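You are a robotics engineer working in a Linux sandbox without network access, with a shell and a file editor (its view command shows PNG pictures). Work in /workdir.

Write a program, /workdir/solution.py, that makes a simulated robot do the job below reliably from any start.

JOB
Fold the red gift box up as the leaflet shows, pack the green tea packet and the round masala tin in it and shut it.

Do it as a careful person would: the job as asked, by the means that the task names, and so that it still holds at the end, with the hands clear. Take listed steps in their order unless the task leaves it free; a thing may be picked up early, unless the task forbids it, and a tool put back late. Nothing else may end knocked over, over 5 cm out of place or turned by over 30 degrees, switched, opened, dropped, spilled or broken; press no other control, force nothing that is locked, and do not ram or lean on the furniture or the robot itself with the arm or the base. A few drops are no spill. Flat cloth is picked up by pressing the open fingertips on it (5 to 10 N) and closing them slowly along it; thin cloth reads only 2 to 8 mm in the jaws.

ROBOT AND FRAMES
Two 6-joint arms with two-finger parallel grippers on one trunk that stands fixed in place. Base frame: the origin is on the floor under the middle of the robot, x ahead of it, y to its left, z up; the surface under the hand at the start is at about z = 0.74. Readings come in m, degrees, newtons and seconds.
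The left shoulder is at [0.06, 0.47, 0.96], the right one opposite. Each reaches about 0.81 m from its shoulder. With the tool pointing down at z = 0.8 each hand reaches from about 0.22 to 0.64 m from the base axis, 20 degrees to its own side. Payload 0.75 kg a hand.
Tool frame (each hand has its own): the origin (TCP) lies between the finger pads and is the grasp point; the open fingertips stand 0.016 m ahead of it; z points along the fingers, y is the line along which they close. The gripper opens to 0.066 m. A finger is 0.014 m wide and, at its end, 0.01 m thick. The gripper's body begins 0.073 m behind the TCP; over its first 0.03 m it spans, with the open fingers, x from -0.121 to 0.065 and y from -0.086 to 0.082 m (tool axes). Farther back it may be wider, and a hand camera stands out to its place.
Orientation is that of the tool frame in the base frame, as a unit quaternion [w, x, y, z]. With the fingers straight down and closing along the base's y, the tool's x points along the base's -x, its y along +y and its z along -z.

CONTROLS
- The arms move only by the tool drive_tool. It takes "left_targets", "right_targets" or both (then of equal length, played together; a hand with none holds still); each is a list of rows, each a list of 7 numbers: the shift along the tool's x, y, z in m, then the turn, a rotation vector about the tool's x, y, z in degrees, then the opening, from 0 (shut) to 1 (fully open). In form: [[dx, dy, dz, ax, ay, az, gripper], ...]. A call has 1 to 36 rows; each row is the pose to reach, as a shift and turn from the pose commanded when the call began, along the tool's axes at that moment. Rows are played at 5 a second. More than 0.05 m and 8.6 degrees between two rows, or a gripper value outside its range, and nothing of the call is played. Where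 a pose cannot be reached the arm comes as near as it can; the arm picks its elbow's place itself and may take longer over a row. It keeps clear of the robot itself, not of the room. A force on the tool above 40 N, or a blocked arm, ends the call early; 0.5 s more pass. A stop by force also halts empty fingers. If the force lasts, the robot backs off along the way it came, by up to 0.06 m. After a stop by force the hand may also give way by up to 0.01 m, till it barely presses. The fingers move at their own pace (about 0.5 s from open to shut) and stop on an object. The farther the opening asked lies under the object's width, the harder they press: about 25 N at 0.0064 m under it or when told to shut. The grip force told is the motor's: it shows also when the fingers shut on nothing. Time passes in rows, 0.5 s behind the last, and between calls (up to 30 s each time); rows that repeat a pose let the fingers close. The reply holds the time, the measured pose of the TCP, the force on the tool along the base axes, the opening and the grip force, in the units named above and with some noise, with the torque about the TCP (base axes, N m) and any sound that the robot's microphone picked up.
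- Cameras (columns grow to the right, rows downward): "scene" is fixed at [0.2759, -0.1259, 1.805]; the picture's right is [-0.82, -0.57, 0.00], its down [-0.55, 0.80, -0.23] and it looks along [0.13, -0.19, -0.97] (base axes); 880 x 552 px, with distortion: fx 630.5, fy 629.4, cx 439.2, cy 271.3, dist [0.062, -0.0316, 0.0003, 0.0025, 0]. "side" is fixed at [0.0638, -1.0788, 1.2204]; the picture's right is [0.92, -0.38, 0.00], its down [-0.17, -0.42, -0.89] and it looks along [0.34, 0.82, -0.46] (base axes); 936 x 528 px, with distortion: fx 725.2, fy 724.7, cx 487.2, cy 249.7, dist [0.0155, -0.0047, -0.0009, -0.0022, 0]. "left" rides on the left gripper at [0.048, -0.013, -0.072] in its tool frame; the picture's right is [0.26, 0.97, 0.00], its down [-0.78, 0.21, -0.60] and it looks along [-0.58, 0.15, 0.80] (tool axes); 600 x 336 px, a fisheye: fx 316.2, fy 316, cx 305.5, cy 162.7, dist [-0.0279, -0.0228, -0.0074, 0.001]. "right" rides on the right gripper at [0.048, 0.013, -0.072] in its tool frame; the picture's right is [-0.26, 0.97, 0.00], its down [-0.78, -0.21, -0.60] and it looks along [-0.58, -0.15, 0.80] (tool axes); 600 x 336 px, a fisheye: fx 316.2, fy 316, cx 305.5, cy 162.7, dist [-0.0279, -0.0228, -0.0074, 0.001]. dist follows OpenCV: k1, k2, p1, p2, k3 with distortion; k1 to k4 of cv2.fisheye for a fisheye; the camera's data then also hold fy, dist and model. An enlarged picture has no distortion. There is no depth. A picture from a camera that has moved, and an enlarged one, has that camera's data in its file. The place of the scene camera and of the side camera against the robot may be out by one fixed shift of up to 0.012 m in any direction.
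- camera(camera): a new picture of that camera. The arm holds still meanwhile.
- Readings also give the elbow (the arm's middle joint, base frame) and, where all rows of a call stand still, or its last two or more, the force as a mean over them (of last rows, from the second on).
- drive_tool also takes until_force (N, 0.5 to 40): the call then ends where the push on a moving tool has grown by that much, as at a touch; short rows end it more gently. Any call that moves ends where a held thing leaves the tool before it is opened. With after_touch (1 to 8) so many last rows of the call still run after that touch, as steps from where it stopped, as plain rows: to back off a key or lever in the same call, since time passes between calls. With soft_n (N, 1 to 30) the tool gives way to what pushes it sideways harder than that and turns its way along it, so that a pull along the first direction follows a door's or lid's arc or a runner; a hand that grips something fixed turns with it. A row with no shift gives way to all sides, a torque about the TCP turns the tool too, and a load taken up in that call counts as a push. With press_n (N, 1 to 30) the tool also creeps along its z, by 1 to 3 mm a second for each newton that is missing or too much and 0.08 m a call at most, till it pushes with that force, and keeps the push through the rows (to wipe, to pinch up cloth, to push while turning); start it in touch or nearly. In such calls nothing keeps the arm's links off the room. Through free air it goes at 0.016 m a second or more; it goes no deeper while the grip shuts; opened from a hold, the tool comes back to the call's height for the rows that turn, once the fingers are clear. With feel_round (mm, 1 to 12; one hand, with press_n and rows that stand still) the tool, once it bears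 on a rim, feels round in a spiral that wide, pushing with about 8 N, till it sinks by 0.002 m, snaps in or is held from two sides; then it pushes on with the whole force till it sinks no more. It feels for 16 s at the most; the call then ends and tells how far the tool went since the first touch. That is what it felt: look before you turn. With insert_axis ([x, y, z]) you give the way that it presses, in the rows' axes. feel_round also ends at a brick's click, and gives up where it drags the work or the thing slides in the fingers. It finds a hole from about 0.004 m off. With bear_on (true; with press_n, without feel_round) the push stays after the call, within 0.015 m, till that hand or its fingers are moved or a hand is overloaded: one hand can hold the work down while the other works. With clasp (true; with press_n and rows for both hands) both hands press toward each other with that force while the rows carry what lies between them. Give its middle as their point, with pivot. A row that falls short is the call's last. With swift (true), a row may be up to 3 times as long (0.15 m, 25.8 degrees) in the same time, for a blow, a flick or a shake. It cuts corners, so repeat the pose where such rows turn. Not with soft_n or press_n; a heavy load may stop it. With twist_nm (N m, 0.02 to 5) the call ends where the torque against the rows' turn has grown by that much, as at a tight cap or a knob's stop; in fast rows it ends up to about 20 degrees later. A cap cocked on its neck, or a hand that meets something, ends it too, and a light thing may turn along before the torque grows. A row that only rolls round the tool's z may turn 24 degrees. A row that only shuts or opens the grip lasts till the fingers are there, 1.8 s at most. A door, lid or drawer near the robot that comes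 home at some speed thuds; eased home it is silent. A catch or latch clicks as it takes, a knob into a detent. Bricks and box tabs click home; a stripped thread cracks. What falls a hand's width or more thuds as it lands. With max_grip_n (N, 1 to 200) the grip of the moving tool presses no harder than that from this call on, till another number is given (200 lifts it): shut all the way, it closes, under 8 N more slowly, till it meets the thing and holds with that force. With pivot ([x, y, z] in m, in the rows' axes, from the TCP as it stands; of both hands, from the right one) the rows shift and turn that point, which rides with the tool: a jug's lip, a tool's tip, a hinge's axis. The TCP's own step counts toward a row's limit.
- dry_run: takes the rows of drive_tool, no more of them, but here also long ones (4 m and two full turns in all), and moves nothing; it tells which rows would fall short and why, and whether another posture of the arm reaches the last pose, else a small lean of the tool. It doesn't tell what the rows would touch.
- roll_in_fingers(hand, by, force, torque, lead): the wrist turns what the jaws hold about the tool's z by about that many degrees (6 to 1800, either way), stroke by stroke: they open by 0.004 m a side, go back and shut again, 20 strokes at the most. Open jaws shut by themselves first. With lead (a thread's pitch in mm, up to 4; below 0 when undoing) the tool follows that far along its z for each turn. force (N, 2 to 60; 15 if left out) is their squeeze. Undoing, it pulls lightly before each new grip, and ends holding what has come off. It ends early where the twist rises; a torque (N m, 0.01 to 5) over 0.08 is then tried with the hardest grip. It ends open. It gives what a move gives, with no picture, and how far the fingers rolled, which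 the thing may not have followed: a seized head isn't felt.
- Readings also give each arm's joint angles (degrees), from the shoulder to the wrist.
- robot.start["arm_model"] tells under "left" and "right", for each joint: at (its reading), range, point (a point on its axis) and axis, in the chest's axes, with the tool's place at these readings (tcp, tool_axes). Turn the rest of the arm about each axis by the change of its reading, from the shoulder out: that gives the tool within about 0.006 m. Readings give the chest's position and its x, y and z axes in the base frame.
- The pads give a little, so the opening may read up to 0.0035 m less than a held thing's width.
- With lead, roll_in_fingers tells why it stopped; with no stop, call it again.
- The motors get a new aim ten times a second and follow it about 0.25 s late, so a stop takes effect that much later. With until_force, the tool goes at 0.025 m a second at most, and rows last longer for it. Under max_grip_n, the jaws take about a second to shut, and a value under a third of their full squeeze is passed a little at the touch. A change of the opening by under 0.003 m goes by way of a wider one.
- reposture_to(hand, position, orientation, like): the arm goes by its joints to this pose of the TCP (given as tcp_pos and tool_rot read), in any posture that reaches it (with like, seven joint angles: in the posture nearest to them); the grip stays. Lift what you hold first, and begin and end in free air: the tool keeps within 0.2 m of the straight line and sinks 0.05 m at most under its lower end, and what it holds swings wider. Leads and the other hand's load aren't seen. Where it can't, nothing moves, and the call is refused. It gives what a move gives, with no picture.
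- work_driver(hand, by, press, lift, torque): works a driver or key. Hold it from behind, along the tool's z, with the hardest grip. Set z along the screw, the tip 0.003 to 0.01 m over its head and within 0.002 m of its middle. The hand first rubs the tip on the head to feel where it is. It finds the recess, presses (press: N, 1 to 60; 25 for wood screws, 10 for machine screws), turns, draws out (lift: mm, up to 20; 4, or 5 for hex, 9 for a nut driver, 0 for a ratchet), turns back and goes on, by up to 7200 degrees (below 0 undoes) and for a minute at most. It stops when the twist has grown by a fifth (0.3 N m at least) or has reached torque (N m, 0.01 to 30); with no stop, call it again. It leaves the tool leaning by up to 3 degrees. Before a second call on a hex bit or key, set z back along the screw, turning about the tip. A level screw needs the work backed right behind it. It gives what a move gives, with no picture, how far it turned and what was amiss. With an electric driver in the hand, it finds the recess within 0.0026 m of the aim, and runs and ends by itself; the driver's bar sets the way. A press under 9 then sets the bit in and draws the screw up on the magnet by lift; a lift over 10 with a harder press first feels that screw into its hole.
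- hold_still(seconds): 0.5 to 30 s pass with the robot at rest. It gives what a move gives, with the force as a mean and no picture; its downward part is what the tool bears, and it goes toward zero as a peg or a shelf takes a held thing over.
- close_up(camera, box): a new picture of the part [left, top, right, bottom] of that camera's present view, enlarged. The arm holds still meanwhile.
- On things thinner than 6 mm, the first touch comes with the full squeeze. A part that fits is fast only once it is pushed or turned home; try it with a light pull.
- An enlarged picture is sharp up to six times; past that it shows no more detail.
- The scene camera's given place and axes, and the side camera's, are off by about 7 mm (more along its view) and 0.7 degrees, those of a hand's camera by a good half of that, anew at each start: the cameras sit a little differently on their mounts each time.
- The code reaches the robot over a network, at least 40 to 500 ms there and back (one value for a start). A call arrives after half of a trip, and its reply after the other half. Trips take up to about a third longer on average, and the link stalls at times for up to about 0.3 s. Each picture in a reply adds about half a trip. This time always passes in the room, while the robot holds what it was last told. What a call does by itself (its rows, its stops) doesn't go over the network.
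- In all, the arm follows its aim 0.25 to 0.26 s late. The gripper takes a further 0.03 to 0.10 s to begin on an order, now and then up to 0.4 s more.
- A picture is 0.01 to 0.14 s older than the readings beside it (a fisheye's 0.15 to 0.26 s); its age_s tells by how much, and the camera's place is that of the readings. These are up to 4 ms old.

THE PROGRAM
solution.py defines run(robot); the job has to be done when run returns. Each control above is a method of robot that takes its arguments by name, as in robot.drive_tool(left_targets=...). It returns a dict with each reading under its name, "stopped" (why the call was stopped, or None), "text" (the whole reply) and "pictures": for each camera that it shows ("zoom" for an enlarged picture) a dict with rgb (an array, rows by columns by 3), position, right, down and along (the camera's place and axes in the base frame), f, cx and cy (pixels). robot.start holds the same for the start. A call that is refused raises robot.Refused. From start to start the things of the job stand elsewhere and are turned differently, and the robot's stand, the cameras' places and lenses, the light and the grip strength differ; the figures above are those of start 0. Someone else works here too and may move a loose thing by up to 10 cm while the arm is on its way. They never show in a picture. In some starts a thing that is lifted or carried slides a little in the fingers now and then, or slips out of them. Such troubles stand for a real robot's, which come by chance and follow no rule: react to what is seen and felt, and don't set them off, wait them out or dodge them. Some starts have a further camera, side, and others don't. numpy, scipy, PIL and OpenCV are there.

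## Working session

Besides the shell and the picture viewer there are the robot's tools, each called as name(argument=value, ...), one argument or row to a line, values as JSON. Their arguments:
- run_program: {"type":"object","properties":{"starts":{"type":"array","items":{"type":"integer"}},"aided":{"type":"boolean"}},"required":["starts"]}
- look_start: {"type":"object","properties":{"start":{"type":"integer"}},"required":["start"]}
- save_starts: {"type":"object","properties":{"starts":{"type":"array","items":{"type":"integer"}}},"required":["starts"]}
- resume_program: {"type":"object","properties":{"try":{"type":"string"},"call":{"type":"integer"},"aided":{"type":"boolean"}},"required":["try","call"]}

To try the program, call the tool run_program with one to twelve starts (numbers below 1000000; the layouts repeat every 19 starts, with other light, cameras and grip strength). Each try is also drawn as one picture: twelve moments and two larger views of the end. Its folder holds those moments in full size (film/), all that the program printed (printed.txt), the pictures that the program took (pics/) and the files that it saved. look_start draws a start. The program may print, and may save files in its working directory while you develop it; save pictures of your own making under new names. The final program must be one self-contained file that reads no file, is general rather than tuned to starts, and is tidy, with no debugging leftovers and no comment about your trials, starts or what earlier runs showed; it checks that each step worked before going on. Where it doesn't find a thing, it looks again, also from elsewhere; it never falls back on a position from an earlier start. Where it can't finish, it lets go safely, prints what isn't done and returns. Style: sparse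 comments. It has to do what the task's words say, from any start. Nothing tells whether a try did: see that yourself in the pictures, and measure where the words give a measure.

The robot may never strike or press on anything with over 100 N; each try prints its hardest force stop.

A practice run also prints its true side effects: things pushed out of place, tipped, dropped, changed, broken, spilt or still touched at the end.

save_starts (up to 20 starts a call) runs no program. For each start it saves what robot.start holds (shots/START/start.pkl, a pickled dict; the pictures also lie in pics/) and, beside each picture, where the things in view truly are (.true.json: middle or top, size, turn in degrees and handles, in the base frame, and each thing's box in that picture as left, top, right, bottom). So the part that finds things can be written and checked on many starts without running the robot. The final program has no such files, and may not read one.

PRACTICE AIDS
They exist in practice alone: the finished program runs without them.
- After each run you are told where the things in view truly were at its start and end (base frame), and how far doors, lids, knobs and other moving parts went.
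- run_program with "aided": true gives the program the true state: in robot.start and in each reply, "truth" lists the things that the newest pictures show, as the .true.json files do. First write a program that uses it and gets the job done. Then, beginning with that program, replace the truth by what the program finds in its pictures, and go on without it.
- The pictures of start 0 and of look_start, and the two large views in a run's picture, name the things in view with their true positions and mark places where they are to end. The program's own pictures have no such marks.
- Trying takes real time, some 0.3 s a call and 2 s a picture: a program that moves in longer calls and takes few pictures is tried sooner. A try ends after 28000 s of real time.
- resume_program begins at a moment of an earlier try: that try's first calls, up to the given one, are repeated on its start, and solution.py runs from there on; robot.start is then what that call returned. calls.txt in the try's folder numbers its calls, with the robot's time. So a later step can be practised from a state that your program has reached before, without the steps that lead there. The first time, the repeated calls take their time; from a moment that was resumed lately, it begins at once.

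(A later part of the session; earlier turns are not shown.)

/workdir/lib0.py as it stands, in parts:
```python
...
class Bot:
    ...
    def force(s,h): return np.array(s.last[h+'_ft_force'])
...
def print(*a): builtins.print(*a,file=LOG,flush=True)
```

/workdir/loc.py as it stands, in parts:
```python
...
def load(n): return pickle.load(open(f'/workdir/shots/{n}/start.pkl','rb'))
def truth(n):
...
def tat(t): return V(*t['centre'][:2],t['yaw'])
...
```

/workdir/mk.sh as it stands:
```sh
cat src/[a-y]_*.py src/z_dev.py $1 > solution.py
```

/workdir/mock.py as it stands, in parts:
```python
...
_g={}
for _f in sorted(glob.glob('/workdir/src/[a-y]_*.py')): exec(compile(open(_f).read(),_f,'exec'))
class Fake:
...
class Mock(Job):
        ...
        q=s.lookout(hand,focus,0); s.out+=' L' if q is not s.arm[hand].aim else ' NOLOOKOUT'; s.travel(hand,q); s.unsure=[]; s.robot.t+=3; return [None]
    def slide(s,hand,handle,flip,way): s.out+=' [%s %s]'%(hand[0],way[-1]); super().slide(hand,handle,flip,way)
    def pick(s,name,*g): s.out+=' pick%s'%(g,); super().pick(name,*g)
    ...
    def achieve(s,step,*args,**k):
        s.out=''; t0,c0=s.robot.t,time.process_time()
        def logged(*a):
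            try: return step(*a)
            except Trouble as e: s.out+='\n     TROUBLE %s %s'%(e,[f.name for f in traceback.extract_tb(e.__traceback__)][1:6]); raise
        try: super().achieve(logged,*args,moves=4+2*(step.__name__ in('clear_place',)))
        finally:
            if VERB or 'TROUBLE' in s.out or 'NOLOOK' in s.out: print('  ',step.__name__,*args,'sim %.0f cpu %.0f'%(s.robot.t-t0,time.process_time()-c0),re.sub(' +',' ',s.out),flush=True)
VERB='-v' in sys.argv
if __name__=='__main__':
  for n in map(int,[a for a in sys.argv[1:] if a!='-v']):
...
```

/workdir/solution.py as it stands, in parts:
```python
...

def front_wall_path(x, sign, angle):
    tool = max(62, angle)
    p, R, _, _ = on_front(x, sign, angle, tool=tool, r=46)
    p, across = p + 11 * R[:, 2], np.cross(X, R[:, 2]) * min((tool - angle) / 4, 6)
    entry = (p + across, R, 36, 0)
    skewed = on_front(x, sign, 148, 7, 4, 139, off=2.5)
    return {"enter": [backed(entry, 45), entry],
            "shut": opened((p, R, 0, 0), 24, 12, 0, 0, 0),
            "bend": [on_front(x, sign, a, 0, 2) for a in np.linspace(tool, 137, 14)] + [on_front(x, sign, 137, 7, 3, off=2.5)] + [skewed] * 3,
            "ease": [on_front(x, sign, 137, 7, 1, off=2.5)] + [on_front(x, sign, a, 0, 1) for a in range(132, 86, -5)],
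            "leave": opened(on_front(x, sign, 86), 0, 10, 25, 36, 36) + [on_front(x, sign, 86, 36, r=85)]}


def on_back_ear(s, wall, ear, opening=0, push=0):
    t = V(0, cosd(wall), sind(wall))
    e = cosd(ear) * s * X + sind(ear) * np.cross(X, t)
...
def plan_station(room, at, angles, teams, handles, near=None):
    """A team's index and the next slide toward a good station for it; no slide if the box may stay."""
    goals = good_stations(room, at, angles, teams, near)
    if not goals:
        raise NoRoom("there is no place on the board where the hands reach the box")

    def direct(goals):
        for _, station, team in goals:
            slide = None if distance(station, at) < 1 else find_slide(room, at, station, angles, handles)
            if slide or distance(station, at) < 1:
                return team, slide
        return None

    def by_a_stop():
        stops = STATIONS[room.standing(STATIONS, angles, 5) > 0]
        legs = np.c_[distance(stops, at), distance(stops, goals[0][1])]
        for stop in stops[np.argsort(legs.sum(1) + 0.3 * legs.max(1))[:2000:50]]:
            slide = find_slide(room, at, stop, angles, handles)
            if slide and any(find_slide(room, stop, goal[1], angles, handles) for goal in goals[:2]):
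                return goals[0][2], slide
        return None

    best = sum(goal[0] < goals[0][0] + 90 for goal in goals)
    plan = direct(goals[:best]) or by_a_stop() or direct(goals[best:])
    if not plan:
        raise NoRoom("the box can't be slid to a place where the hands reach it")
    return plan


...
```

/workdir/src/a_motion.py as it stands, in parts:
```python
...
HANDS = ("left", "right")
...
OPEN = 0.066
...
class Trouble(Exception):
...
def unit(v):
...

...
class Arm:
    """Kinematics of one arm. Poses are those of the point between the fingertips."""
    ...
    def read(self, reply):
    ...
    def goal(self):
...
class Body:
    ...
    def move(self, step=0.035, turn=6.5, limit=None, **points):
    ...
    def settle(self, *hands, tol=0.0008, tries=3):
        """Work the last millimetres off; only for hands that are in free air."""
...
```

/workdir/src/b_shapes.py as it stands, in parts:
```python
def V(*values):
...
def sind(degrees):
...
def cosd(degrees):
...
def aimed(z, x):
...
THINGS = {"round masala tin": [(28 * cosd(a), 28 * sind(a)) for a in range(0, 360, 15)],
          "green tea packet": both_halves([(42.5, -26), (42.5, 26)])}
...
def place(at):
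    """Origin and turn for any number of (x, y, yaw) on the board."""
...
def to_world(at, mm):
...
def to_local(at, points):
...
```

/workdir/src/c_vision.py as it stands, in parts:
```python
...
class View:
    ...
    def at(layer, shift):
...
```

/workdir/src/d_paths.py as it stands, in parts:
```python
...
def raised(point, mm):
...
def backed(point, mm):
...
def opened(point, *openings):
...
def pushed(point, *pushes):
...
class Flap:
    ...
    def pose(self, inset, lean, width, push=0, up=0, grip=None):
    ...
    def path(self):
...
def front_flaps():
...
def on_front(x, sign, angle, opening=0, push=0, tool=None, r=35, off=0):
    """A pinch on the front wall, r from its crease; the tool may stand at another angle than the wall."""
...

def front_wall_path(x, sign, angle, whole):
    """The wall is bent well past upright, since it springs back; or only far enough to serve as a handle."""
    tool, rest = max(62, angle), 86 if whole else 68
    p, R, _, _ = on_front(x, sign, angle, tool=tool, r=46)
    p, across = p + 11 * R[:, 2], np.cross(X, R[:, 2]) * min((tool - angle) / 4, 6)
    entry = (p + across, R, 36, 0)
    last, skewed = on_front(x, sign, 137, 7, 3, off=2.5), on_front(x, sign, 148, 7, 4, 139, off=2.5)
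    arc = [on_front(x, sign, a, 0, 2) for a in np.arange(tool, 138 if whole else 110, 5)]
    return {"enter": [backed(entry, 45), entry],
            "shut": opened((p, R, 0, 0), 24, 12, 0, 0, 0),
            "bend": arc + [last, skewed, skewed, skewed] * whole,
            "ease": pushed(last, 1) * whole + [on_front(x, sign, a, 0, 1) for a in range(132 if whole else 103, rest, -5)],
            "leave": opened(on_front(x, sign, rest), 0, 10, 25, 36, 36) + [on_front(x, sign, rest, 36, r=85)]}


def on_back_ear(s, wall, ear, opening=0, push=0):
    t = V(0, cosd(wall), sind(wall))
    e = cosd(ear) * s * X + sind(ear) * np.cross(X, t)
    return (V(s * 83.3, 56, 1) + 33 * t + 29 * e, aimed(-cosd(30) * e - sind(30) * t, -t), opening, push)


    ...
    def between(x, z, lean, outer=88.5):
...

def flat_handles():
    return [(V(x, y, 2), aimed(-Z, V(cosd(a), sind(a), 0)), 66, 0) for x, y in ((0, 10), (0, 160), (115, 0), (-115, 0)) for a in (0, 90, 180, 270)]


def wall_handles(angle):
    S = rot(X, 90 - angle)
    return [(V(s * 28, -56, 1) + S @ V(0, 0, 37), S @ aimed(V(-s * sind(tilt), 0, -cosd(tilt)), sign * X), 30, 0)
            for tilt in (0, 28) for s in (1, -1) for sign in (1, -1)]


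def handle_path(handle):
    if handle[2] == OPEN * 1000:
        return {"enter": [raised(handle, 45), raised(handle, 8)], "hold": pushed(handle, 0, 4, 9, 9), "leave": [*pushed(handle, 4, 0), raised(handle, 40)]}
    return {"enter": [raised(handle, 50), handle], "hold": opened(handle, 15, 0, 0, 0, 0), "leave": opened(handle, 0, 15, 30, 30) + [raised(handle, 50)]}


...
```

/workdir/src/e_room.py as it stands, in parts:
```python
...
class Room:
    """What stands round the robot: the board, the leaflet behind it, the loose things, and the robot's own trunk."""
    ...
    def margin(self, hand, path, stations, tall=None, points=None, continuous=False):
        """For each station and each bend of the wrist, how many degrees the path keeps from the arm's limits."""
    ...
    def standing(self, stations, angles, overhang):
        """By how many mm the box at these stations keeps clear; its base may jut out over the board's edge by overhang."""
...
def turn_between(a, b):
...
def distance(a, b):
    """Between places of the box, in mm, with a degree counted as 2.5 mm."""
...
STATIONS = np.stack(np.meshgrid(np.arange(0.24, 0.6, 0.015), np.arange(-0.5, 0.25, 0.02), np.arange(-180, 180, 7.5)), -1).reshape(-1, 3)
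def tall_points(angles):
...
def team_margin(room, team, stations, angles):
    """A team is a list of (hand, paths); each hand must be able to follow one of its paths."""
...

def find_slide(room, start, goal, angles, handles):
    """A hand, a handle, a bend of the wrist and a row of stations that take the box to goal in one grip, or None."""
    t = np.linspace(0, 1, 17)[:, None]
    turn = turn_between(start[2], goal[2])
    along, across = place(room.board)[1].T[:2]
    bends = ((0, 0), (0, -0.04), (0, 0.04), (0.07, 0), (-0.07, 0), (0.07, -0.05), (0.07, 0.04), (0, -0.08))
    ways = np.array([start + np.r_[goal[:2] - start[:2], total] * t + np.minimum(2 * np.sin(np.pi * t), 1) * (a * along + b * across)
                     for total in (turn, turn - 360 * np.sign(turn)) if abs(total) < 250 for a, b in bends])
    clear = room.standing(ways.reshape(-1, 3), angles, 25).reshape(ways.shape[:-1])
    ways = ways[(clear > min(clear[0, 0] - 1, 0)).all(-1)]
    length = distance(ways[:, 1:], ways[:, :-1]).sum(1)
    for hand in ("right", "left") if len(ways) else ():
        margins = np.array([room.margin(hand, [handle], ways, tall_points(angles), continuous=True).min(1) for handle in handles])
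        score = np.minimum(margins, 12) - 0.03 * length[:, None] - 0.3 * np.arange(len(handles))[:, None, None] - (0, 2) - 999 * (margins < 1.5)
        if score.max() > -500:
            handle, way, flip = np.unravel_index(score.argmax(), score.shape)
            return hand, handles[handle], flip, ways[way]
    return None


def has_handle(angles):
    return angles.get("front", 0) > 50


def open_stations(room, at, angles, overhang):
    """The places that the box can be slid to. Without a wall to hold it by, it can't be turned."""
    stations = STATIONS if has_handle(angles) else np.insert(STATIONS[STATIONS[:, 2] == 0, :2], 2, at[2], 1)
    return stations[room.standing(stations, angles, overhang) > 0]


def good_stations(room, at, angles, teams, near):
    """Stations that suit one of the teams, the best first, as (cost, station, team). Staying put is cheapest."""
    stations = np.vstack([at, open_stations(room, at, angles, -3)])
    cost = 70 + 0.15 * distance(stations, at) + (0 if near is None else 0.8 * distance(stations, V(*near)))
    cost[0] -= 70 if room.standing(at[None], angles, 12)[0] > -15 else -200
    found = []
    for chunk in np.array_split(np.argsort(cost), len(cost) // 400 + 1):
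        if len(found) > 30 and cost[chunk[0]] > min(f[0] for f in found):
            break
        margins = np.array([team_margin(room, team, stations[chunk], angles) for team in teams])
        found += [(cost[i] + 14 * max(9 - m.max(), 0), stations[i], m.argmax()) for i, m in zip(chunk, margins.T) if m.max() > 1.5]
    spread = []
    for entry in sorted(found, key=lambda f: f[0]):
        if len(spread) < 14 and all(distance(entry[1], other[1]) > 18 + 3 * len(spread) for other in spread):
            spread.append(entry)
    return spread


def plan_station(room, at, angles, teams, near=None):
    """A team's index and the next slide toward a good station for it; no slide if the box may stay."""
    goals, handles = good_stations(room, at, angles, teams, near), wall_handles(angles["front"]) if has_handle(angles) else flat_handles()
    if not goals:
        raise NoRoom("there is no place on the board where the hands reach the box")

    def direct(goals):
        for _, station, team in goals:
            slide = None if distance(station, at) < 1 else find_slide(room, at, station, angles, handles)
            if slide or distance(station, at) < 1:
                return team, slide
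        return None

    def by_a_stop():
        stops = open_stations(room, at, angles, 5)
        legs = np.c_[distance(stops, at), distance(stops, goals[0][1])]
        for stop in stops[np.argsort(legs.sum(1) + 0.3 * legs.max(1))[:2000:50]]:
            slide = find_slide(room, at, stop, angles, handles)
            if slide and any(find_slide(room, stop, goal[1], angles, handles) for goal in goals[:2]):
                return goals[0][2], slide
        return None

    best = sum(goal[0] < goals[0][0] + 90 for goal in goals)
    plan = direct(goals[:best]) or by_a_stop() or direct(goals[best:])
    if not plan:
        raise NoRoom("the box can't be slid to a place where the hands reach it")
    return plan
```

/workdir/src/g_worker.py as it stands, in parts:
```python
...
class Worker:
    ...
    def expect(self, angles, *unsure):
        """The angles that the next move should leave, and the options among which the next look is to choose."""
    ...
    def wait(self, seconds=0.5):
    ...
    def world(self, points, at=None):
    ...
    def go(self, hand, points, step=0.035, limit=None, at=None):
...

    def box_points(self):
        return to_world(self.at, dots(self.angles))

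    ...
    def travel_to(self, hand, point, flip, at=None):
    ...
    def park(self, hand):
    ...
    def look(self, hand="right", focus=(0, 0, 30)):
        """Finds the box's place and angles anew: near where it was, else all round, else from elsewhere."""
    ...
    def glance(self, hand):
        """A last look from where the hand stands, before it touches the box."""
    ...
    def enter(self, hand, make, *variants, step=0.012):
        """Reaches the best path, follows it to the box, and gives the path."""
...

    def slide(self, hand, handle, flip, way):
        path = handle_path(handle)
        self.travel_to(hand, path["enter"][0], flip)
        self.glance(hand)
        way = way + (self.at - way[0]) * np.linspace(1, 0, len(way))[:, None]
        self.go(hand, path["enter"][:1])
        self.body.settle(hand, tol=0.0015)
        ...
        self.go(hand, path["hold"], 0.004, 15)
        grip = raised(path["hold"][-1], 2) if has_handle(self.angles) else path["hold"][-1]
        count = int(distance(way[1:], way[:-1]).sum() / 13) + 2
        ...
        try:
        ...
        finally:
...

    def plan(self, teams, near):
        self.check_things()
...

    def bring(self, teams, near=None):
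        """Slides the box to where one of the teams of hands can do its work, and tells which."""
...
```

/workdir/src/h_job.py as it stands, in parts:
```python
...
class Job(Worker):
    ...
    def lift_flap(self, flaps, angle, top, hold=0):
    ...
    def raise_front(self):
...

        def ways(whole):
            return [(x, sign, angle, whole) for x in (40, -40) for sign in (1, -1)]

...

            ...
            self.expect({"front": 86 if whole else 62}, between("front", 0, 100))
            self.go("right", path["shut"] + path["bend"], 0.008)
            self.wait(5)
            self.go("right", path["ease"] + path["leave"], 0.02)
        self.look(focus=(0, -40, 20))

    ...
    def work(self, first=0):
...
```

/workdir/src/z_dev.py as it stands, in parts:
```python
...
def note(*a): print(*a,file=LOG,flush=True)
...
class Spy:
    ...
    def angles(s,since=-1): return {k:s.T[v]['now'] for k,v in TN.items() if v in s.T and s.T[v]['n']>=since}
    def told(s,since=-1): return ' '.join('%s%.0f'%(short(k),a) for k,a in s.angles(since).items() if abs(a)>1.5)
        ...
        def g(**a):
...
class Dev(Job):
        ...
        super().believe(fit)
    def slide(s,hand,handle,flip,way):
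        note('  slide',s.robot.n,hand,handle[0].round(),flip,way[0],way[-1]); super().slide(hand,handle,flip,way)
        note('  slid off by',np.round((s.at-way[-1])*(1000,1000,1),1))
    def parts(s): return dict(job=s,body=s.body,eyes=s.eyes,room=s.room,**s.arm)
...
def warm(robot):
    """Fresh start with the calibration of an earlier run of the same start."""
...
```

```bash
cd /workdir; export OMP_NUM_THREADS=1; cat > t17.py <<'E'
from loc import *
for n in (16,11,2,8,9,12,17,14,18):
    s=load(n); T=truth(n); arms={h:Arm(s,h) for h in HANDS}; room=Room(arms); room.board=tat(T['grey work board']); at=tat(T['red gift box'])
    if place(room.board)[1][:2,1]@room.board[:2]<0: room.board[2]+=180
    print(n,at,room.board)
    for yaw in (-50,-60,-97.5,-105,-112.5,-120,-127.5,-135,-150):
        st=open_stations(room,V(0,0,yaw),{},-3)
        p1=team_margin(room,[('right',[f.path() for f in front_flaps()])],st,{})
        m=np.minimum(p1,team_margin(room,[('right',[front_wall_path(x,sg,35,True) for x in (40,-40) for sg in (1,-1)])],st,{}))
        if m.max()>1.5: print('  ',yaw,(m>1.5).sum(),m.max().round(1),st[m.argmax()][:2],end=';')
    print()
E
python3 t17.py; cat e55.py
```

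```text
16 [  0.384  -0.132 -90.   ] [  0.457  -0.132 -90.   ]
   -50 42 17.5 [ 0.42 -0.44];   -60 10 12.7 [ 0.405 -0.44 ];   -112.5 16 7.8 [ 0.39 -0.18];   -120 51 19.7 [ 0.405 -0.42 ];   -127.5 105 22.4 [ 0.39 -0.42];   -135 125 25.2 [ 0.375 -0.36 ];   -150 152 30.0 [ 0.405 -0.22 ];
11 [  0.348  -0.203 -70.   ] [  0.406  -0.134 -90.   ]
   -50 12 13.2 [ 0.375 -0.4  ];   -127.5 20 9.9 [ 0.36 -0.22];   -135 76 25.2 [ 0.375 -0.36 ];   -150 130 30.4 [ 0.345 -0.3  ];
2 [  0.325  -0.111 -90.   ] [  0.398  -0.111 -90.   ]
   -50 2 6.6 [ 0.36 -0.42];   -127.5 19 9.9 [ 0.36 -0.2 ];   -135 72 25.2 [ 0.375 -0.36 ];   -150 140 30.4 [ 0.345 -0.3  ];
8 [  0.334  -0.082 -90.   ] [  0.407  -0.082 -90.   ]
   -50 4 9.4 [ 0.375 -0.38 ];   -127.5 17 9.9 [ 0.36 -0.12];   -135 83 25.3 [ 0.375 -0.36 ];   -150 116 30.4 [ 0.345 -0.3  ];
9 [  0.329  -0.091 -90.   ] [  0.402  -0.091 -90.   ]
   -50 1 6.1 [ 0.36 -0.4 ];   -127.5 18 9.9 [ 0.36 -0.14];   -135 68 25.2 [ 0.375 -0.36 ];   -150 132 30.4 [ 0.345 -0.3  ];
12 [  0.376  -0.108 -92.   ] [  0.445  -0.137 -90.   ]
   -50 32 16.1 [ 0.405 -0.42 ];   -60 3 11.3 [ 0.39 -0.44];   -112.5 16 7.8 [ 0.39 -0.44];   -120 37 11.3 [ 0.39 -0.2 ];   -127.5 82 22.4 [ 0.39 -0.42];   -135 123 25.3 [ 0.375 -0.36 ];   -150 159 30.4 [ 0.345 -0.3  ];
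17 [  0.391  -0.117 -97.   ] [  0.457  -0.032 -90.   ]
   -50 20 10.7 [ 0.405 -0.34 ];   -60 2 3.0 [ 0.405 -0.32 ];   -112.5 11 7.8 [ 0.39 -0.18];   -120 36 18.4 [ 0.405 -0.34 ];   -127.5 80 21.7 [ 0.39 -0.34];   -135 95 24.9 [ 0.435 -0.32 ];   -150 112 30.0 [ 0.405 -0.24 ];
14 [  0.383  -0.117 -90.   ] [  0.456  -0.117 -90.   ]
   -50 36 17.0 [ 0.42 -0.42];   -60 7 11.1 [ 0.405 -0.42 ];   -112.5 15 7.8 [ 0.39 -0.32];   -120 50 19.7 [ 0.405 -0.42 ];   -127.5 100 22.4 [ 0.39 -0.42];   -135 119 25.2 [ 0.375 -0.36 ];   -150 152 30.0 [ 0.405 -0.22 ];
18 [  0.384  -0.132 -90.   ] [  0.457  -0.132 -90.   ]
   -50 41 17.6 [ 0.42 -0.44];   -60 10 12.8 [ 0.405 -0.44 ];   -112.5 16 7.8 [ 0.39 -0.26];   -120 53 19.7 [ 0.405 -0.42 ];   -127.5 105 22.4 [ 0.39 -0.4 ];   -135 125 25.3 [ 0.375 -0.36 ];   -150 152 30.0 [ 0.405 -0.24 ];
def state(d,flap):
    arm=d.arm['right']; p,R=arm.pose(); o,B=place(d.at); p=(p-o)@B*1000; R=B.T@R
    z=-R[:,2]; lean=np.degrees(np.arctan2(-(z@flap.out),z[2]))
    w=arm.width*1000; u=(p-flap.hinge)@flap.out
    F=arm.force@B
    return '[%.2f u %.1f %.1f z %.1f %.1f w %.1f/%.0f T %.1f]'%(lean,u-w/2,u+w/2,p[2]-(w/2+5)*sind(lean),p[2]+(w/2+5)*sind(lean),w,d.body.reply['right_grip_force'],arm.torque@B@flap.axis)
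def trial(d,flap,name,N,lim1,lim2,under,slow):
    length=flap.length; inset=min(9,(66-length)/2+1); arm=d.arm['right']; L=-2.0; out=[]; push=N-3
    d.go('right',[flap.pose(inset,L,66,up=9)],0.02,200); d.glance('right'); d.go('right',[flap.pose(inset,L,66,up=9)]); d.body.settle('right')
    d.go('right',[flap.pose(inset,L,66,n,up) for n,up in ((0,2),(push/3,0.5),(push,0),(push,0))],0.004)
    for k in range(10):
        T=arm.torque@place(d.at)[1]@flap.axis
        if k and T<-0.05 and arm.force[2]>N-3: break
        L+=0.25*(T>-0.05 or k==0); push=min(push+0.7*(N-arm.force[2])*(k>0),38); d.go('right',[flap.pose(inset,L,66,push)])
    out+=['L%.2f p%.0f F%.0f'%(L,push,arm.force[2]),state(d,flap)]
    g=length+inset-under
    d.go('right',[flap.pose(inset,L,66,push,0,g)]*6,limit=lim1); out+=[state(d,flap)]
    w=arm.width*1000; inset2=w+1.5-length
    note('  ',N,lim1,lim2,slow,*out); out=[]
    for lean in list(L+slow*np.arange(1,7))+[3,9]:
        d.go('right',[flap.pose(inset2,lean,w+1.5,-push*Z-lim2*flap.out,0,g)]); st=state(d,flap)[1:-1].split()
        out.append('%s,%s,%s,%s,a%.1f'%(st[2],st[3],st[6],st[8],d.robot.angles().get(name)))
    note('      ',*out,'OK' if d.robot.angles().get(name)>5 else 'FAIL')
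    d.go('right',[flap.pose(inset2,9,66,5)]*3+[flap.pose(inset2,6,66,0,10)],limit=200)
def run(robot):
    try:
        d=warm(robot); n=0
        for name,flaps in (('front',front_flaps()),):
            flap,=d.reach('right',Flap.path,[(f,) for f in flaps])
            note('FLAP',name,flap.hinge,np.degrees(d.arm['right'].aim).round())
            for rep in range(2):
              for v in ((22,9,0,10,0.3),(22,9,4,10,0.3),(22,12,0,10,0.3),(18,7,3,10,0.3)):
                try: trial(d,flap,name,*v)
                except Trouble as e: note('   TROUBLE',e); d.hands_off()
            d.go('right',flap.path()[:1])
    except Exception: note(traceback.format_exc())
    note('END')
```

View /workdir/shots/2/pics/000_scene.png

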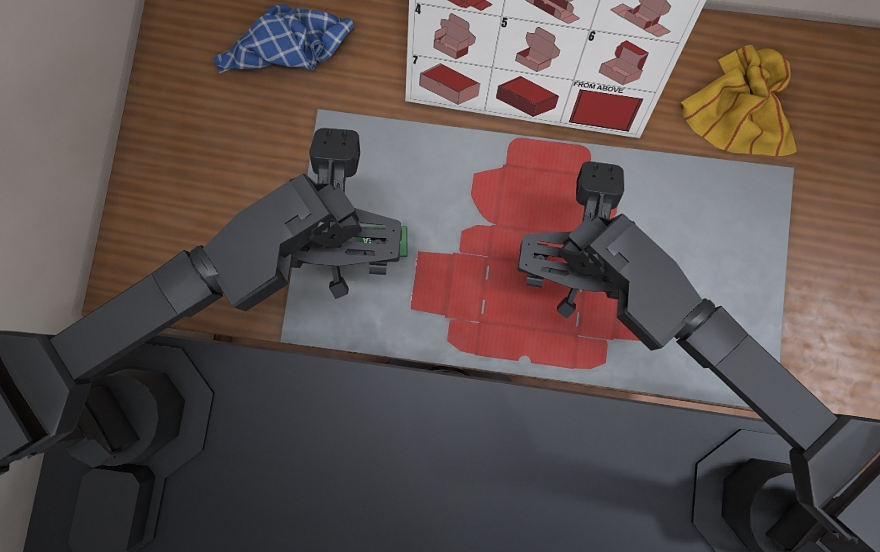

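```bash
cd /workdir; export OMP_NUM_THREADS=1; cp -r src src_bak_1815; python3 - <<'E'
import re
def sub(f,a,b):
    s=open(f).read(); assert s.count(a)==1,(f,a,s.count(a)); open(f,'w').write(s.replace(a,b))
def cut(f,a,b,new):
    s=open(f).read(); i=s.index(a); j=s.index(b,i); open(f,'w').write(s[:i]+new+s[j:])
f='src/d_paths.py'
cut(f,'def front_wall_path','def on_back_ear','''def front_wall_path(x, sign, angle):
    """The wall is bent well past upright, since it springs back."""
    tool = max(62, angle)
    p, R, _, _ = on_front(x, sign, angle, tool=tool, r=46)
    p, across = p + 11 * R[:, 2], np.cross(X, R[:, 2]) * min((tool - angle) / 4, 6)
    entry = (p + across, R, 36, 0)
    last, skewed = on_front(x, sign, 137, 7, 3, off=2.5), on_front(x, sign, 148, 7, 4, 139, off=2.5)
    return {"enter": [backed(entry, 45), entry],
            "shut": opened((p, R, 0, 0), 24, 12, 0, 0, 0),
            "bend": [on_front(x, sign, a, 0, 2) for a in np.arange(tool, 138, 5)] + [last, skewed, skewed, skewed],
            "ease": pushed(last, 1) + [on_front(x, sign, a, 0, 1) for a in range(132, 86, -5)],
            "leave": opened(on_front(x, sign, 86), 0, 10, 25, 36, 36) + [on_front(x, sign, 86, 36, r=85)]}


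''')
cut(f,'def flat_handles','def wall_handles','''def flat_handles(back):
    """Shut fingertips press the flat blank, with the tool leaning back toward its shoulder."""
    back = unit(back * (1, 1, 0))
    return [(V(x, y, 2 + 7 * sind(lean)), aimed(-back * sind(lean) - Z * cosd(lean), back), 0, 0)
            for lean in (20, 38) for x, y in ((115, 0), (-115, 0), (175, 0), (-175, 0), (0, 170), (0, -20))]


''')
cut(f,'    if handle[2] == OPEN * 1000:','    return {"enter": [raised(handle, 50)','''    if handle[2] == 0:
        return {"enter": [raised(handle, 45), raised(handle, 7)], "hold": pushed(handle, 0, 6, 12, 12), "leave": [*pushed(handle, 5, 0), raised(handle, 40)]}
''')
f='src/e_room.py'
cut(f,'def find_slide','def good_stations','''def has_handle(angles):
    return angles.get("front", 0) > 50


def wall_grips(room, ways, angles):
    """Ways for one hand to hold the box by its front wall, each as (margin, grips, way)."""
    handles = wall_handles(angles["front"])
    for hand in HANDS:
        for k, handle in enumerate(handles):
            margins = room.margin(hand, [handle], ways, tall_points(angles), continuous=True).min(1)
            for way, flip in np.argwhere(margins > 1.5):
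                yield min(margins[way, flip], 12) - 0.3 * k - 2 * flip - 20 * (hand == "left"), {hand: (handle, flip)}, ways[way]


def flat_grips(room, ways):
    """Ways for both hands to press the flat blank, well apart."""
    for way in ways[:4]:
        options = []
        for hand in HANDS:
            handles = flat_handles(to_local(way[len(way) // 2], room.arms[hand].shoulder)[0])
            margins = [room.margin(hand, [handle], way[::2])[:, 0].min() for handle in handles]
            options.append([(margin, handle) for margin, handle in zip(margins, handles) if margin > 1.5])
        for a, left in options[0]:
            for b, right in options[1]:
                apart = (to_world(way, left[0]) - to_world(way, right[0]))[:, 0, 1].min()
                if apart > 0.13:
                    yield min(a, b, 12) + 10 * apart, {"left": (left, 0), "right": (right, 0)}, way


def find_slide(room, start, goal, angles):
    """The hands' grips, each a handle and a bend of the wrist, and a row of stations that take the box to goal; or None."""
    t = np.linspace(0, 1, 17)[:, None]
    turn = turn_between(start[2], goal[2])
    along, across = place(room.board)[1].T[:2]
    bends = ((0, 0), (0, -0.02), (0, -0.04), (0, 0.04), (0.07, 0), (-0.07, 0), (0.07, -0.05), (0.07, 0.04), (0, -0.08))
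    ways = np.array([start + np.r_[goal[:2] - start[:2], total] * t + np.minimum(2 * np.sin(np.pi * t), 1) * (a * along + b * across)
                     for total in (turn, turn - 360 * np.sign(turn)) if abs(total) < 250 for a, b in bends])
    clear = room.standing(ways.reshape(-1, 3), angles, 25).reshape(ways.shape[:-1])
    ways = ways[(clear > min(clear[0, 0] - 1, 0)).all(-1)]
    found = [] if not len(ways) else list(wall_grips(room, ways, angles) if has_handle(angles) else flat_grips(room, ways))
    return max(found, key=lambda f: f[0] - 0.03 * distance(f[2][1:], f[2][:-1]).sum())[1:] if found else None


def open_stations(room, angles, overhang):
    return STATIONS[room.standing(STATIONS, angles, overhang) > 0]


''')
sub(f,'open_stations(room, at, angles, -3)','open_stations(room, angles, -3)')
sub(f,'open_stations(room, at, angles, 5)','open_stations(room, angles, 5)')
sub(f,'''goals, handles = good_stations(room, at, angles, teams, near), wall_handles(angles["front"]) if has_handle(angles) else flat_handles()''','goals = good_stations(room, at, angles, teams, near)')
s=open(f).read().replace('angles, handles)','angles)'); open(f,'w').write(s)
f='src/g_worker.py'
cut(f,'    def slide(self','    def plan(self','''    def slide(self, grips, way):
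        paths = {hand: handle_path(handle) for hand, (handle, _) in grips.items()}
        for hand, (_, flip) in grips.items():
            self.travel_to(hand, paths[hand]["enter"][0], flip)
        self.glance(hand)
        way = way + (self.at - way[0]) * np.linspace(1, 0, len(way))[:, None]
        self.together(paths, "enter", 0.012)
        self.body.settle(*paths, tol=0.0015, tries=1)
        self.together(paths, "hold", 0.004, 15)
        count = int(distance(way[1:], way[:-1]).sum() / (13 if len(grips) == 1 else 7)) + 2
        rows = np.array([np.interp(np.linspace(0, 1, count), np.linspace(0, 1, len(way)), column) for column in way.T]).T
        moves = {}
        for name, path in paths.items():
            points = [self.world([raised(path["hold"][-1], 2) if len(grips) == 1 else path["hold"][-1]], at)[0] for at in rows]
            # A pressed blank drags on the board, and the arm must lead by that force.
            moves[name] = [(*b[:3], b[3] - 0.3 * b[3][2] * (b[0] - a[0]) / (np.linalg.norm(b[0] - a[0]) + 1e-4)) for a, b in zip(points, points[1:])]
        try:
            self.body.move(**{name: points + points[-1:] for name, points in moves.items()})
        finally:
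            p, R = self.arm[hand].pose()
            self.at = rows[1 + np.argmin([np.linalg.norm(point[0] - p) + 0.1 * np.linalg.norm(point[1] - R) for point in moves[hand]])]
        self.together(paths, "leave", 0.015, 200)
        if "left" in grips:
            self.park("left")
        self.look()

''')
sub(f,'''    def box_points(self):''','''    def together(self, paths, leg, step, limit=None):
        self.body.move(step=step, limit=limit, **{hand: self.world(path[leg]) for hand, path in paths.items()})

    def box_points(self):''')
f='src/h_job.py'
cut(f,'''
        def ways(whole):''','''            self.go("right", path["shut"] + path["bend"], 0.008)
            self.wait(5)
            self.go("right", path["ease"] + path["leave"], 0.02)''','''        ways = [(x, sign, angle) for x in (40, -40) for sign in (1, -1)]
        self.bring([[("right", [front_wall_path(*way[:2], max(angle, 32)) for way in ways])] + [("right", [flap.path() for flap in front_flaps()])] * bool(angle < 26)])
        if angle < 26:
            self.lift_flap(front_flaps(), angle, 48 if angle < 8 else 80, 1)
            self.expect({"front": angle + 15}, between("front", 0, 60))
        else:
            path = self.enter("right", front_wall_path, *ways)
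            self.expect({"front": 86}, between("front", 0, 100))
''')
f='src/z_dev.py'
cut(f,'    def slide(s,hand','        note(\'  slid off','''    def slide(s,grips,way):
        note('  slide',s.robot.n,*['%s %s %d'%(h,g[0][0].round(),g[1]) for h,g in grips.items()],way[0],way[-1]); super().slide(grips,way)
''')
sub('mock.py',"def slide(s,hand,handle,flip,way): s.out+=' [%s %s]'%(hand[0],way[-1]); super().slide(hand,handle,flip,way)","def slide(s,grips,way): s.out+=' [%s %s]'%(' '.join(h[0]+str(g[0][0][:2].round()) for h,g in grips.items()),way[-1]); super().slide(grips,way)")
sub('mock.py',"        s.out=''; t0","        if step.__name__==UPTO: raise Trouble('end')\n        s.out=''; t0")
sub('mock.py',"VERB='-v' in sys.argv","VERB='-v' in sys.argv\nimport os; UPTO=os.environ.get('UPTO')")
E
(UPTO=raise_back timeout 500 python3 mock.py -v 2 16 8 9 17 12 > v/mockA.txt 2>&1 &) ; UPTO=raise_back timeout 500 python3 mock.py -v 11 7 15 14 3 18 > v/mockB.txt 2>&1; sleep 5; cat v/mockA.txt v/mockB.txt | grep -v "get_ready\|Stopped\|total\|clear_place sim 0"| cut -c1-260
```

```text
LAYOUT 2
   raise_front sim 144 cpu 8  [l[-175. 0.] r[ 0. 170.] [ 0.36 -0.12 -127.5 ]] L L L L
LAYOUT 16
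   raise_front sim 142 cpu 8  [l[-175. 0.] r[ 0. 170.] [ 0.39 -0.16 -120. ]] L L L L
LAYOUT 8
   raise_front sim 144 cpu 8  [l[-175. 0.] r[ 0. 170.] [ 0.36 -0.1 -127.5 ]] L L L L
LAYOUT 9
   raise_front sim 144 cpu 8  [l[-175. 0.] r[ 0. 170.] [ 0.36 -0.1 -127.5 ]] L L L L
LAYOUT 17
   raise_front sim 140 cpu 8  [l[-175. 0.] r[ 0. 170.] [ 0.39 -0.16 -120. ]] L L L L
LAYOUT 12
   raise_front sim 141 cpu 8  [l[-175. 0.] r[ 0. 170.] [ 0.39 -0.16 -120. ]] L L L L
LAYOUT 11
   raise_front sim 16 cpu 123 
 TROUBLE the box can't be slid to a place where the hands reach it ['raise_front', 'bring', 'plan', 'plan_station'] L
 TROUBLE the box can't be slid to a place where the hands reach it ['raise_front', 'bring', 'plan', 'plan_station'] L
 TROUBLE the box can't be slid to a place where the hands reach it ['raise_front', 'bring', 'plan', 'plan_station'] L
 TROUBLE the box can't be slid to a place where the hands reach it ['raise_front', 'bring', 'plan', 'plan_station']
LAYOUT 7
   raise_front sim 141 cpu 7  [l[-115. 0.] r[ 0. 170.] [ 0.39 -0.06 -142.5 ]] L L L L
LAYOUT 15
   raise_front sim 14 cpu 118 
 TROUBLE the box can't be slid to a place where the hands reach it ['raise_front', 'bring', 'plan', 'plan_station'] L
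 TROUBLE the box can't be slid to a place where the hands reach it ['raise_front', 'bring', 'plan', 'plan_station'] L
 TROUBLE the box can't be slid to a place where the hands reach it ['raise_front', 'bring', 'plan', 'plan_station'] L
 TROUBLE the box can't be slid to a place where the hands reach it ['raise_front', 'bring', 'plan', 'plan_station']
LAYOUT 14
   raise_front sim 143 cpu 5  [l[-175. 0.] r[ 0. 170.] [ 0.39 -0.16 -120. ]] L L L L
LAYOUT 3
   raise_front sim 142 cpu 6  [l[-175. 0.] r[ 0. 170.] [ 0.39 -0.16 -120. ]] L L L L
LAYOUT 18
   raise_front sim 142 cpu 5  [l[-175. 0.] r[ 0. 170.] [ 0.39 -0.16 -120. ]] L L L L
```

```bash
cd /workdir; export OMP_NUM_THREADS=1; cat > t17.py <<'E'
from loc import *
for n in (11,15):
    s=load(n); T={**truth(n+19),**truth(n)}; arms={h:Arm(s,h) for h in HANDS}; room=Room(arms); room.board=tat(T['grey work board']); at=tat(T['red gift box'])
    room.things={k:tat(T[k]) for k in THINGS}
    if place(room.board)[1][:2,1]@room.board[:2]<0: room.board[2]+=180
    print(n,at,room.board,room.things,room.standing(at[None],{},25))
    teams=[[('right',[f.path() for f in front_flaps()]),('right',[front_wall_path(x,sg,32) for x in (40,-40) for sg in (1,-1)])]]
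    for c,st,_ in good_stations(room,at,{},teams,None)[:6]:
        way=at+np.r_[st[:2]-at[:2],turn_between(at[2],st[2])]*np.linspace(0,1,9)[:,None]
        print(round(c),st,room.standing(way,{},25).round())
        for h in HANDS:
            print('    ',h,[round(room.margin(h,[k],way)[:,0].min()) for k in flat_handles(to_local(way[4],arms[h].shoulder)[0])])
E
python3 t17.py
```

```text
11 [  0.348  -0.203 -70.   ] [  0.406  -0.134 -90.   ] {'round masala tin': array([  0.287,   0.202, -25.   ]), 'green tea packet': array([  0.442,   0.135, 155.   ])} [2.221]
85 [  0.36  -0.26 -37.5 ] [ 2.  4.  7. 12. 17. 23. 31. 33. 33.]
     left [-193, -18, -250, -21, -78, -107, -137, -16, -190, -25, -38, -59]
     right [-2, -4, -2, -18, 21, -3, -4, -14, -1, -25, -8, -6]
85 [  0.345  -0.22  -30.   ] [ 2.  7. 14. 22. 32. 33. 33. 33. 33.]
     left [-152, -18, -213, -24, -80, -72, -102, -25, -158, -27, -42, -29]
     right [-2, -14, -2, -21, 23, -2, -5, -23, -2, -25, -8, -6]
86 [  0.375  -0.22  -30.   ] [ 2.  3.  6. 10. 17. 25. 33. 33. 32.]
     left [-158, -4, -216, -21, -80, -82, -105, -14, -158, -25, -41, -37]
     right [-2, -2, -2, -18, 24, -1, -6, -14, -3, -25, -6, -6]
86 [  0.39  -0.26 -37.5 ] [ 2.  0. -0.  0.  2.  5.  9. 14. 15.]
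     left [-207, -25, -265, -18, -77, -117, -150, -4, -204, -25, -37, -68]
     right [-2, -1, -2, -17, 24, -2, -5, -5, -2, -25, -7, -6]
87 [  0.33  -0.26 -30.  ] [ 2.  9. 17. 27. 33. 33. 33. 33. 33.]
     left [-173, -21, -226, -27, -81, -101, -120, -25, -167, -31, -43, -56]
     right [-2, -14, -2, -21, 17, -4, -6, -24, -3, -27, -7, -6]
88 [  0.33  -0.18 -22.5 ] [ 2. 10. 20. 33. 33. 19. 10. 10. 13.]
     left [-154, -21, -215, -34, -83, -49, -105, -25, -162, -38, -47, -13]
     right [-2, -18, -2, -26, 24, -1, -5, -25, -2, -28, -6, -6]
15 [  0.458  -0.163 153.   ] [  0.453  -0.165 -89.   ] {'round masala tin': array([  0.31 ,   0.088, 177.   ]), 'green tea packet': array([ 0.392,  0.211, 59.   ])} [12.488]
82 [   0.435   -0.2   -180.   ] [12. 13. 14. 15. 18. 21. 25. 30. 35.]
     left [-39, -153, -26, -208, -226, -62, -5, -103, -21, -155, -171, -17]
     right [-1, 24, -6, 15, -3, 13, -6, -7, -16, -1, -4, -1]
83 [  0.42  -0.22 172.5 ] [12. 15. 19. 22. 26. 31. 35. 40. 38.]
     left [-38, -152, -19, -207, -228, -71, -3, -100, -25, -152, -172, -25]
     right [-3, 22, -11, 19, -3, 9, -5, -7, -25, 0, -6, -1]
83 [   0.45   -0.22 -180.  ] [12. 11. 10. 10. 11. 12. 14. 17. 20.]
     left [-59, -156, -44, -208, -253, -84, -17, -103, -14, -155, -196, -37]
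     right [-1, 24, -6, 14, -3, 13, -4, -6, -14, -1, -5, -1]
84 [   0.435   -0.18  -172.5  ] [12. 12. 13. 15. 18. 22. 28. 31. 31.]
     left [-38, -155, -31, -210, -217, -53, -6, -106, -19, -158, -164, -13]
     right [1, 22, -6, 10, -3, 14, -4, -6, -17, -1, -6, -2]
84 [  0.39  -0.2  172.5 ] [12. 19. 26. 33. 41. 33. 33. 33. 33.]
     left [-15, -152, -26, -207, -198, -52, -14, -101, -36, -153, -144, -13]
     right [-3, 19, -27, 19, -3, 7, -7, -6, -37, 1, -4, -3]
88 [  0.405  -0.24  157.5  ] [12. 19. 25. 31. 38. 44. 38. 33. 33.]
     left [-26, -179, -18, -229, -214, -83, -1, -123, -25, -170, -157, -34]
     right [0, 15, -18, 19, -2, 6, -4, -3, -25, 4, -2, -5]
```

```bash
cd /workdir; export OMP_NUM_THREADS=1; cat > ed.py <<'E'
def sub(f,a,b):
    f='/workdir/src/'+f if '/' not in f else f
    s=open(f).read(); assert s.count(a)==1,(f,a,s.count(a)); open(f,'w').write(s.replace(a,b))
def cut(f,a,b,new):
    f='/workdir/src/'+f if '/' not in f else f
    s=open(f).read(); assert s.count(a)==1,(f,a,s.count(a)); i=s.index(a); j=s.index(b,i) if b else len(s); open(f,'w').write(s[:i]+new+s[j:])
A,B,C,D,E,F,G,H,Z='a_motion.py b_shapes.py c_vision.py d_paths.py e_room.py f_eyes.py g_worker.py h_job.py z_dev.py'.split()
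E
python3 - <<'E'
from ed import *
sub(E,'''    """Ways for both hands to press the flat blank, well apart."""''','''    """Ways for both hands to press the flat blank, well apart. One hand will do if the blank needn't turn."""''')
sub(E,'''        for a, left in options[0]:''','''            if np.ptp(way[:, 2]) < 5:
                yield from ((min(margin, 12), {hand: (handle, 0)}, way) for margin, handle in options[-1])
        for a, left in options[0]:''')
sub(E,'''    plan = direct(goals[:best]) or by_a_stop() or direct(goals[best:])''','''    plan = direct(goals[:best]) or (not has_handle(angles) and direct(good_stations(room, at, angles, teams, None))) or by_a_stop() or direct(goals[best:])''')
sub(G,'(13 if len(grips) == 1 else 7)','(13 if has_handle(self.angles) else 7)')
sub(G,'if len(grips) == 1 else path','if has_handle(self.angles) else path')
sub(H,'''        self.bring([[("right", [front_wall_path(*way[:2], max(angle, 32)) for way in ways])] + [("right", [flap.path() for flap in front_flaps()])] * bool(angle < 26)])
''','''        needs = [[front_wall_path(*way[:2], max(angle, 32)) for way in ways]] + [[flap.path() for flap in front_flaps()]] * bool(angle < 26)
        self.bring([[("right", paths) for paths in needs]], (0.37, -0.11, -125))
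''')
E
(UPTO=raise_back timeout 500 python3 mock.py -v 11 2 16 > v/mockA.txt 2>&1 &) ; UPTO=raise_back timeout 500 python3 mock.py -v 15 7 > v/mockB.txt 2>&1; sleep 15; cat v/mockA.txt v/mockB.txt | grep -v "get_ready\|Stopped\|total\|clear_place sim 0"| cut -c1-260
cat > e60.py <<'E'
def run(robot):
    try:
        d=warm(robot); d.work(1)
    except Halt: note('HALT')
    except Exception: note(traceback.format_exc())
    note('END',DEV.robot.n,'t%.0f'%DEV.robot.clock,DEV.robot.told())
E
sh mk.sh e60.py
```

```text
LAYOUT 11
   raise_front sim 177 cpu 18  [l[-175. 0.] r[ 0. -20.] [ 0.345 -0.12 -120. ]] L [l[-175. 0.] r[ 0. 170.] [ 0.36 -0.12 -127.5 ]] L L L L
LAYOUT 2
   raise_front sim 144 cpu 5  [l[-175. 0.] r[ 0. 170.] [ 0.36 -0.12 -127.5 ]] L L L L
LAYOUT 16
LAYOUT 15
   raise_front sim 132 cpu 12  [r[-115. 0.] [ 0.405 -0.24 157.5 ]] L L L L
LAYOUT 7
   raise_front sim 141 cpu 5  [l[-175. 0.] r[ 0. 170.] [ 0.36 -0.1 -127.5 ]] L L L L
```

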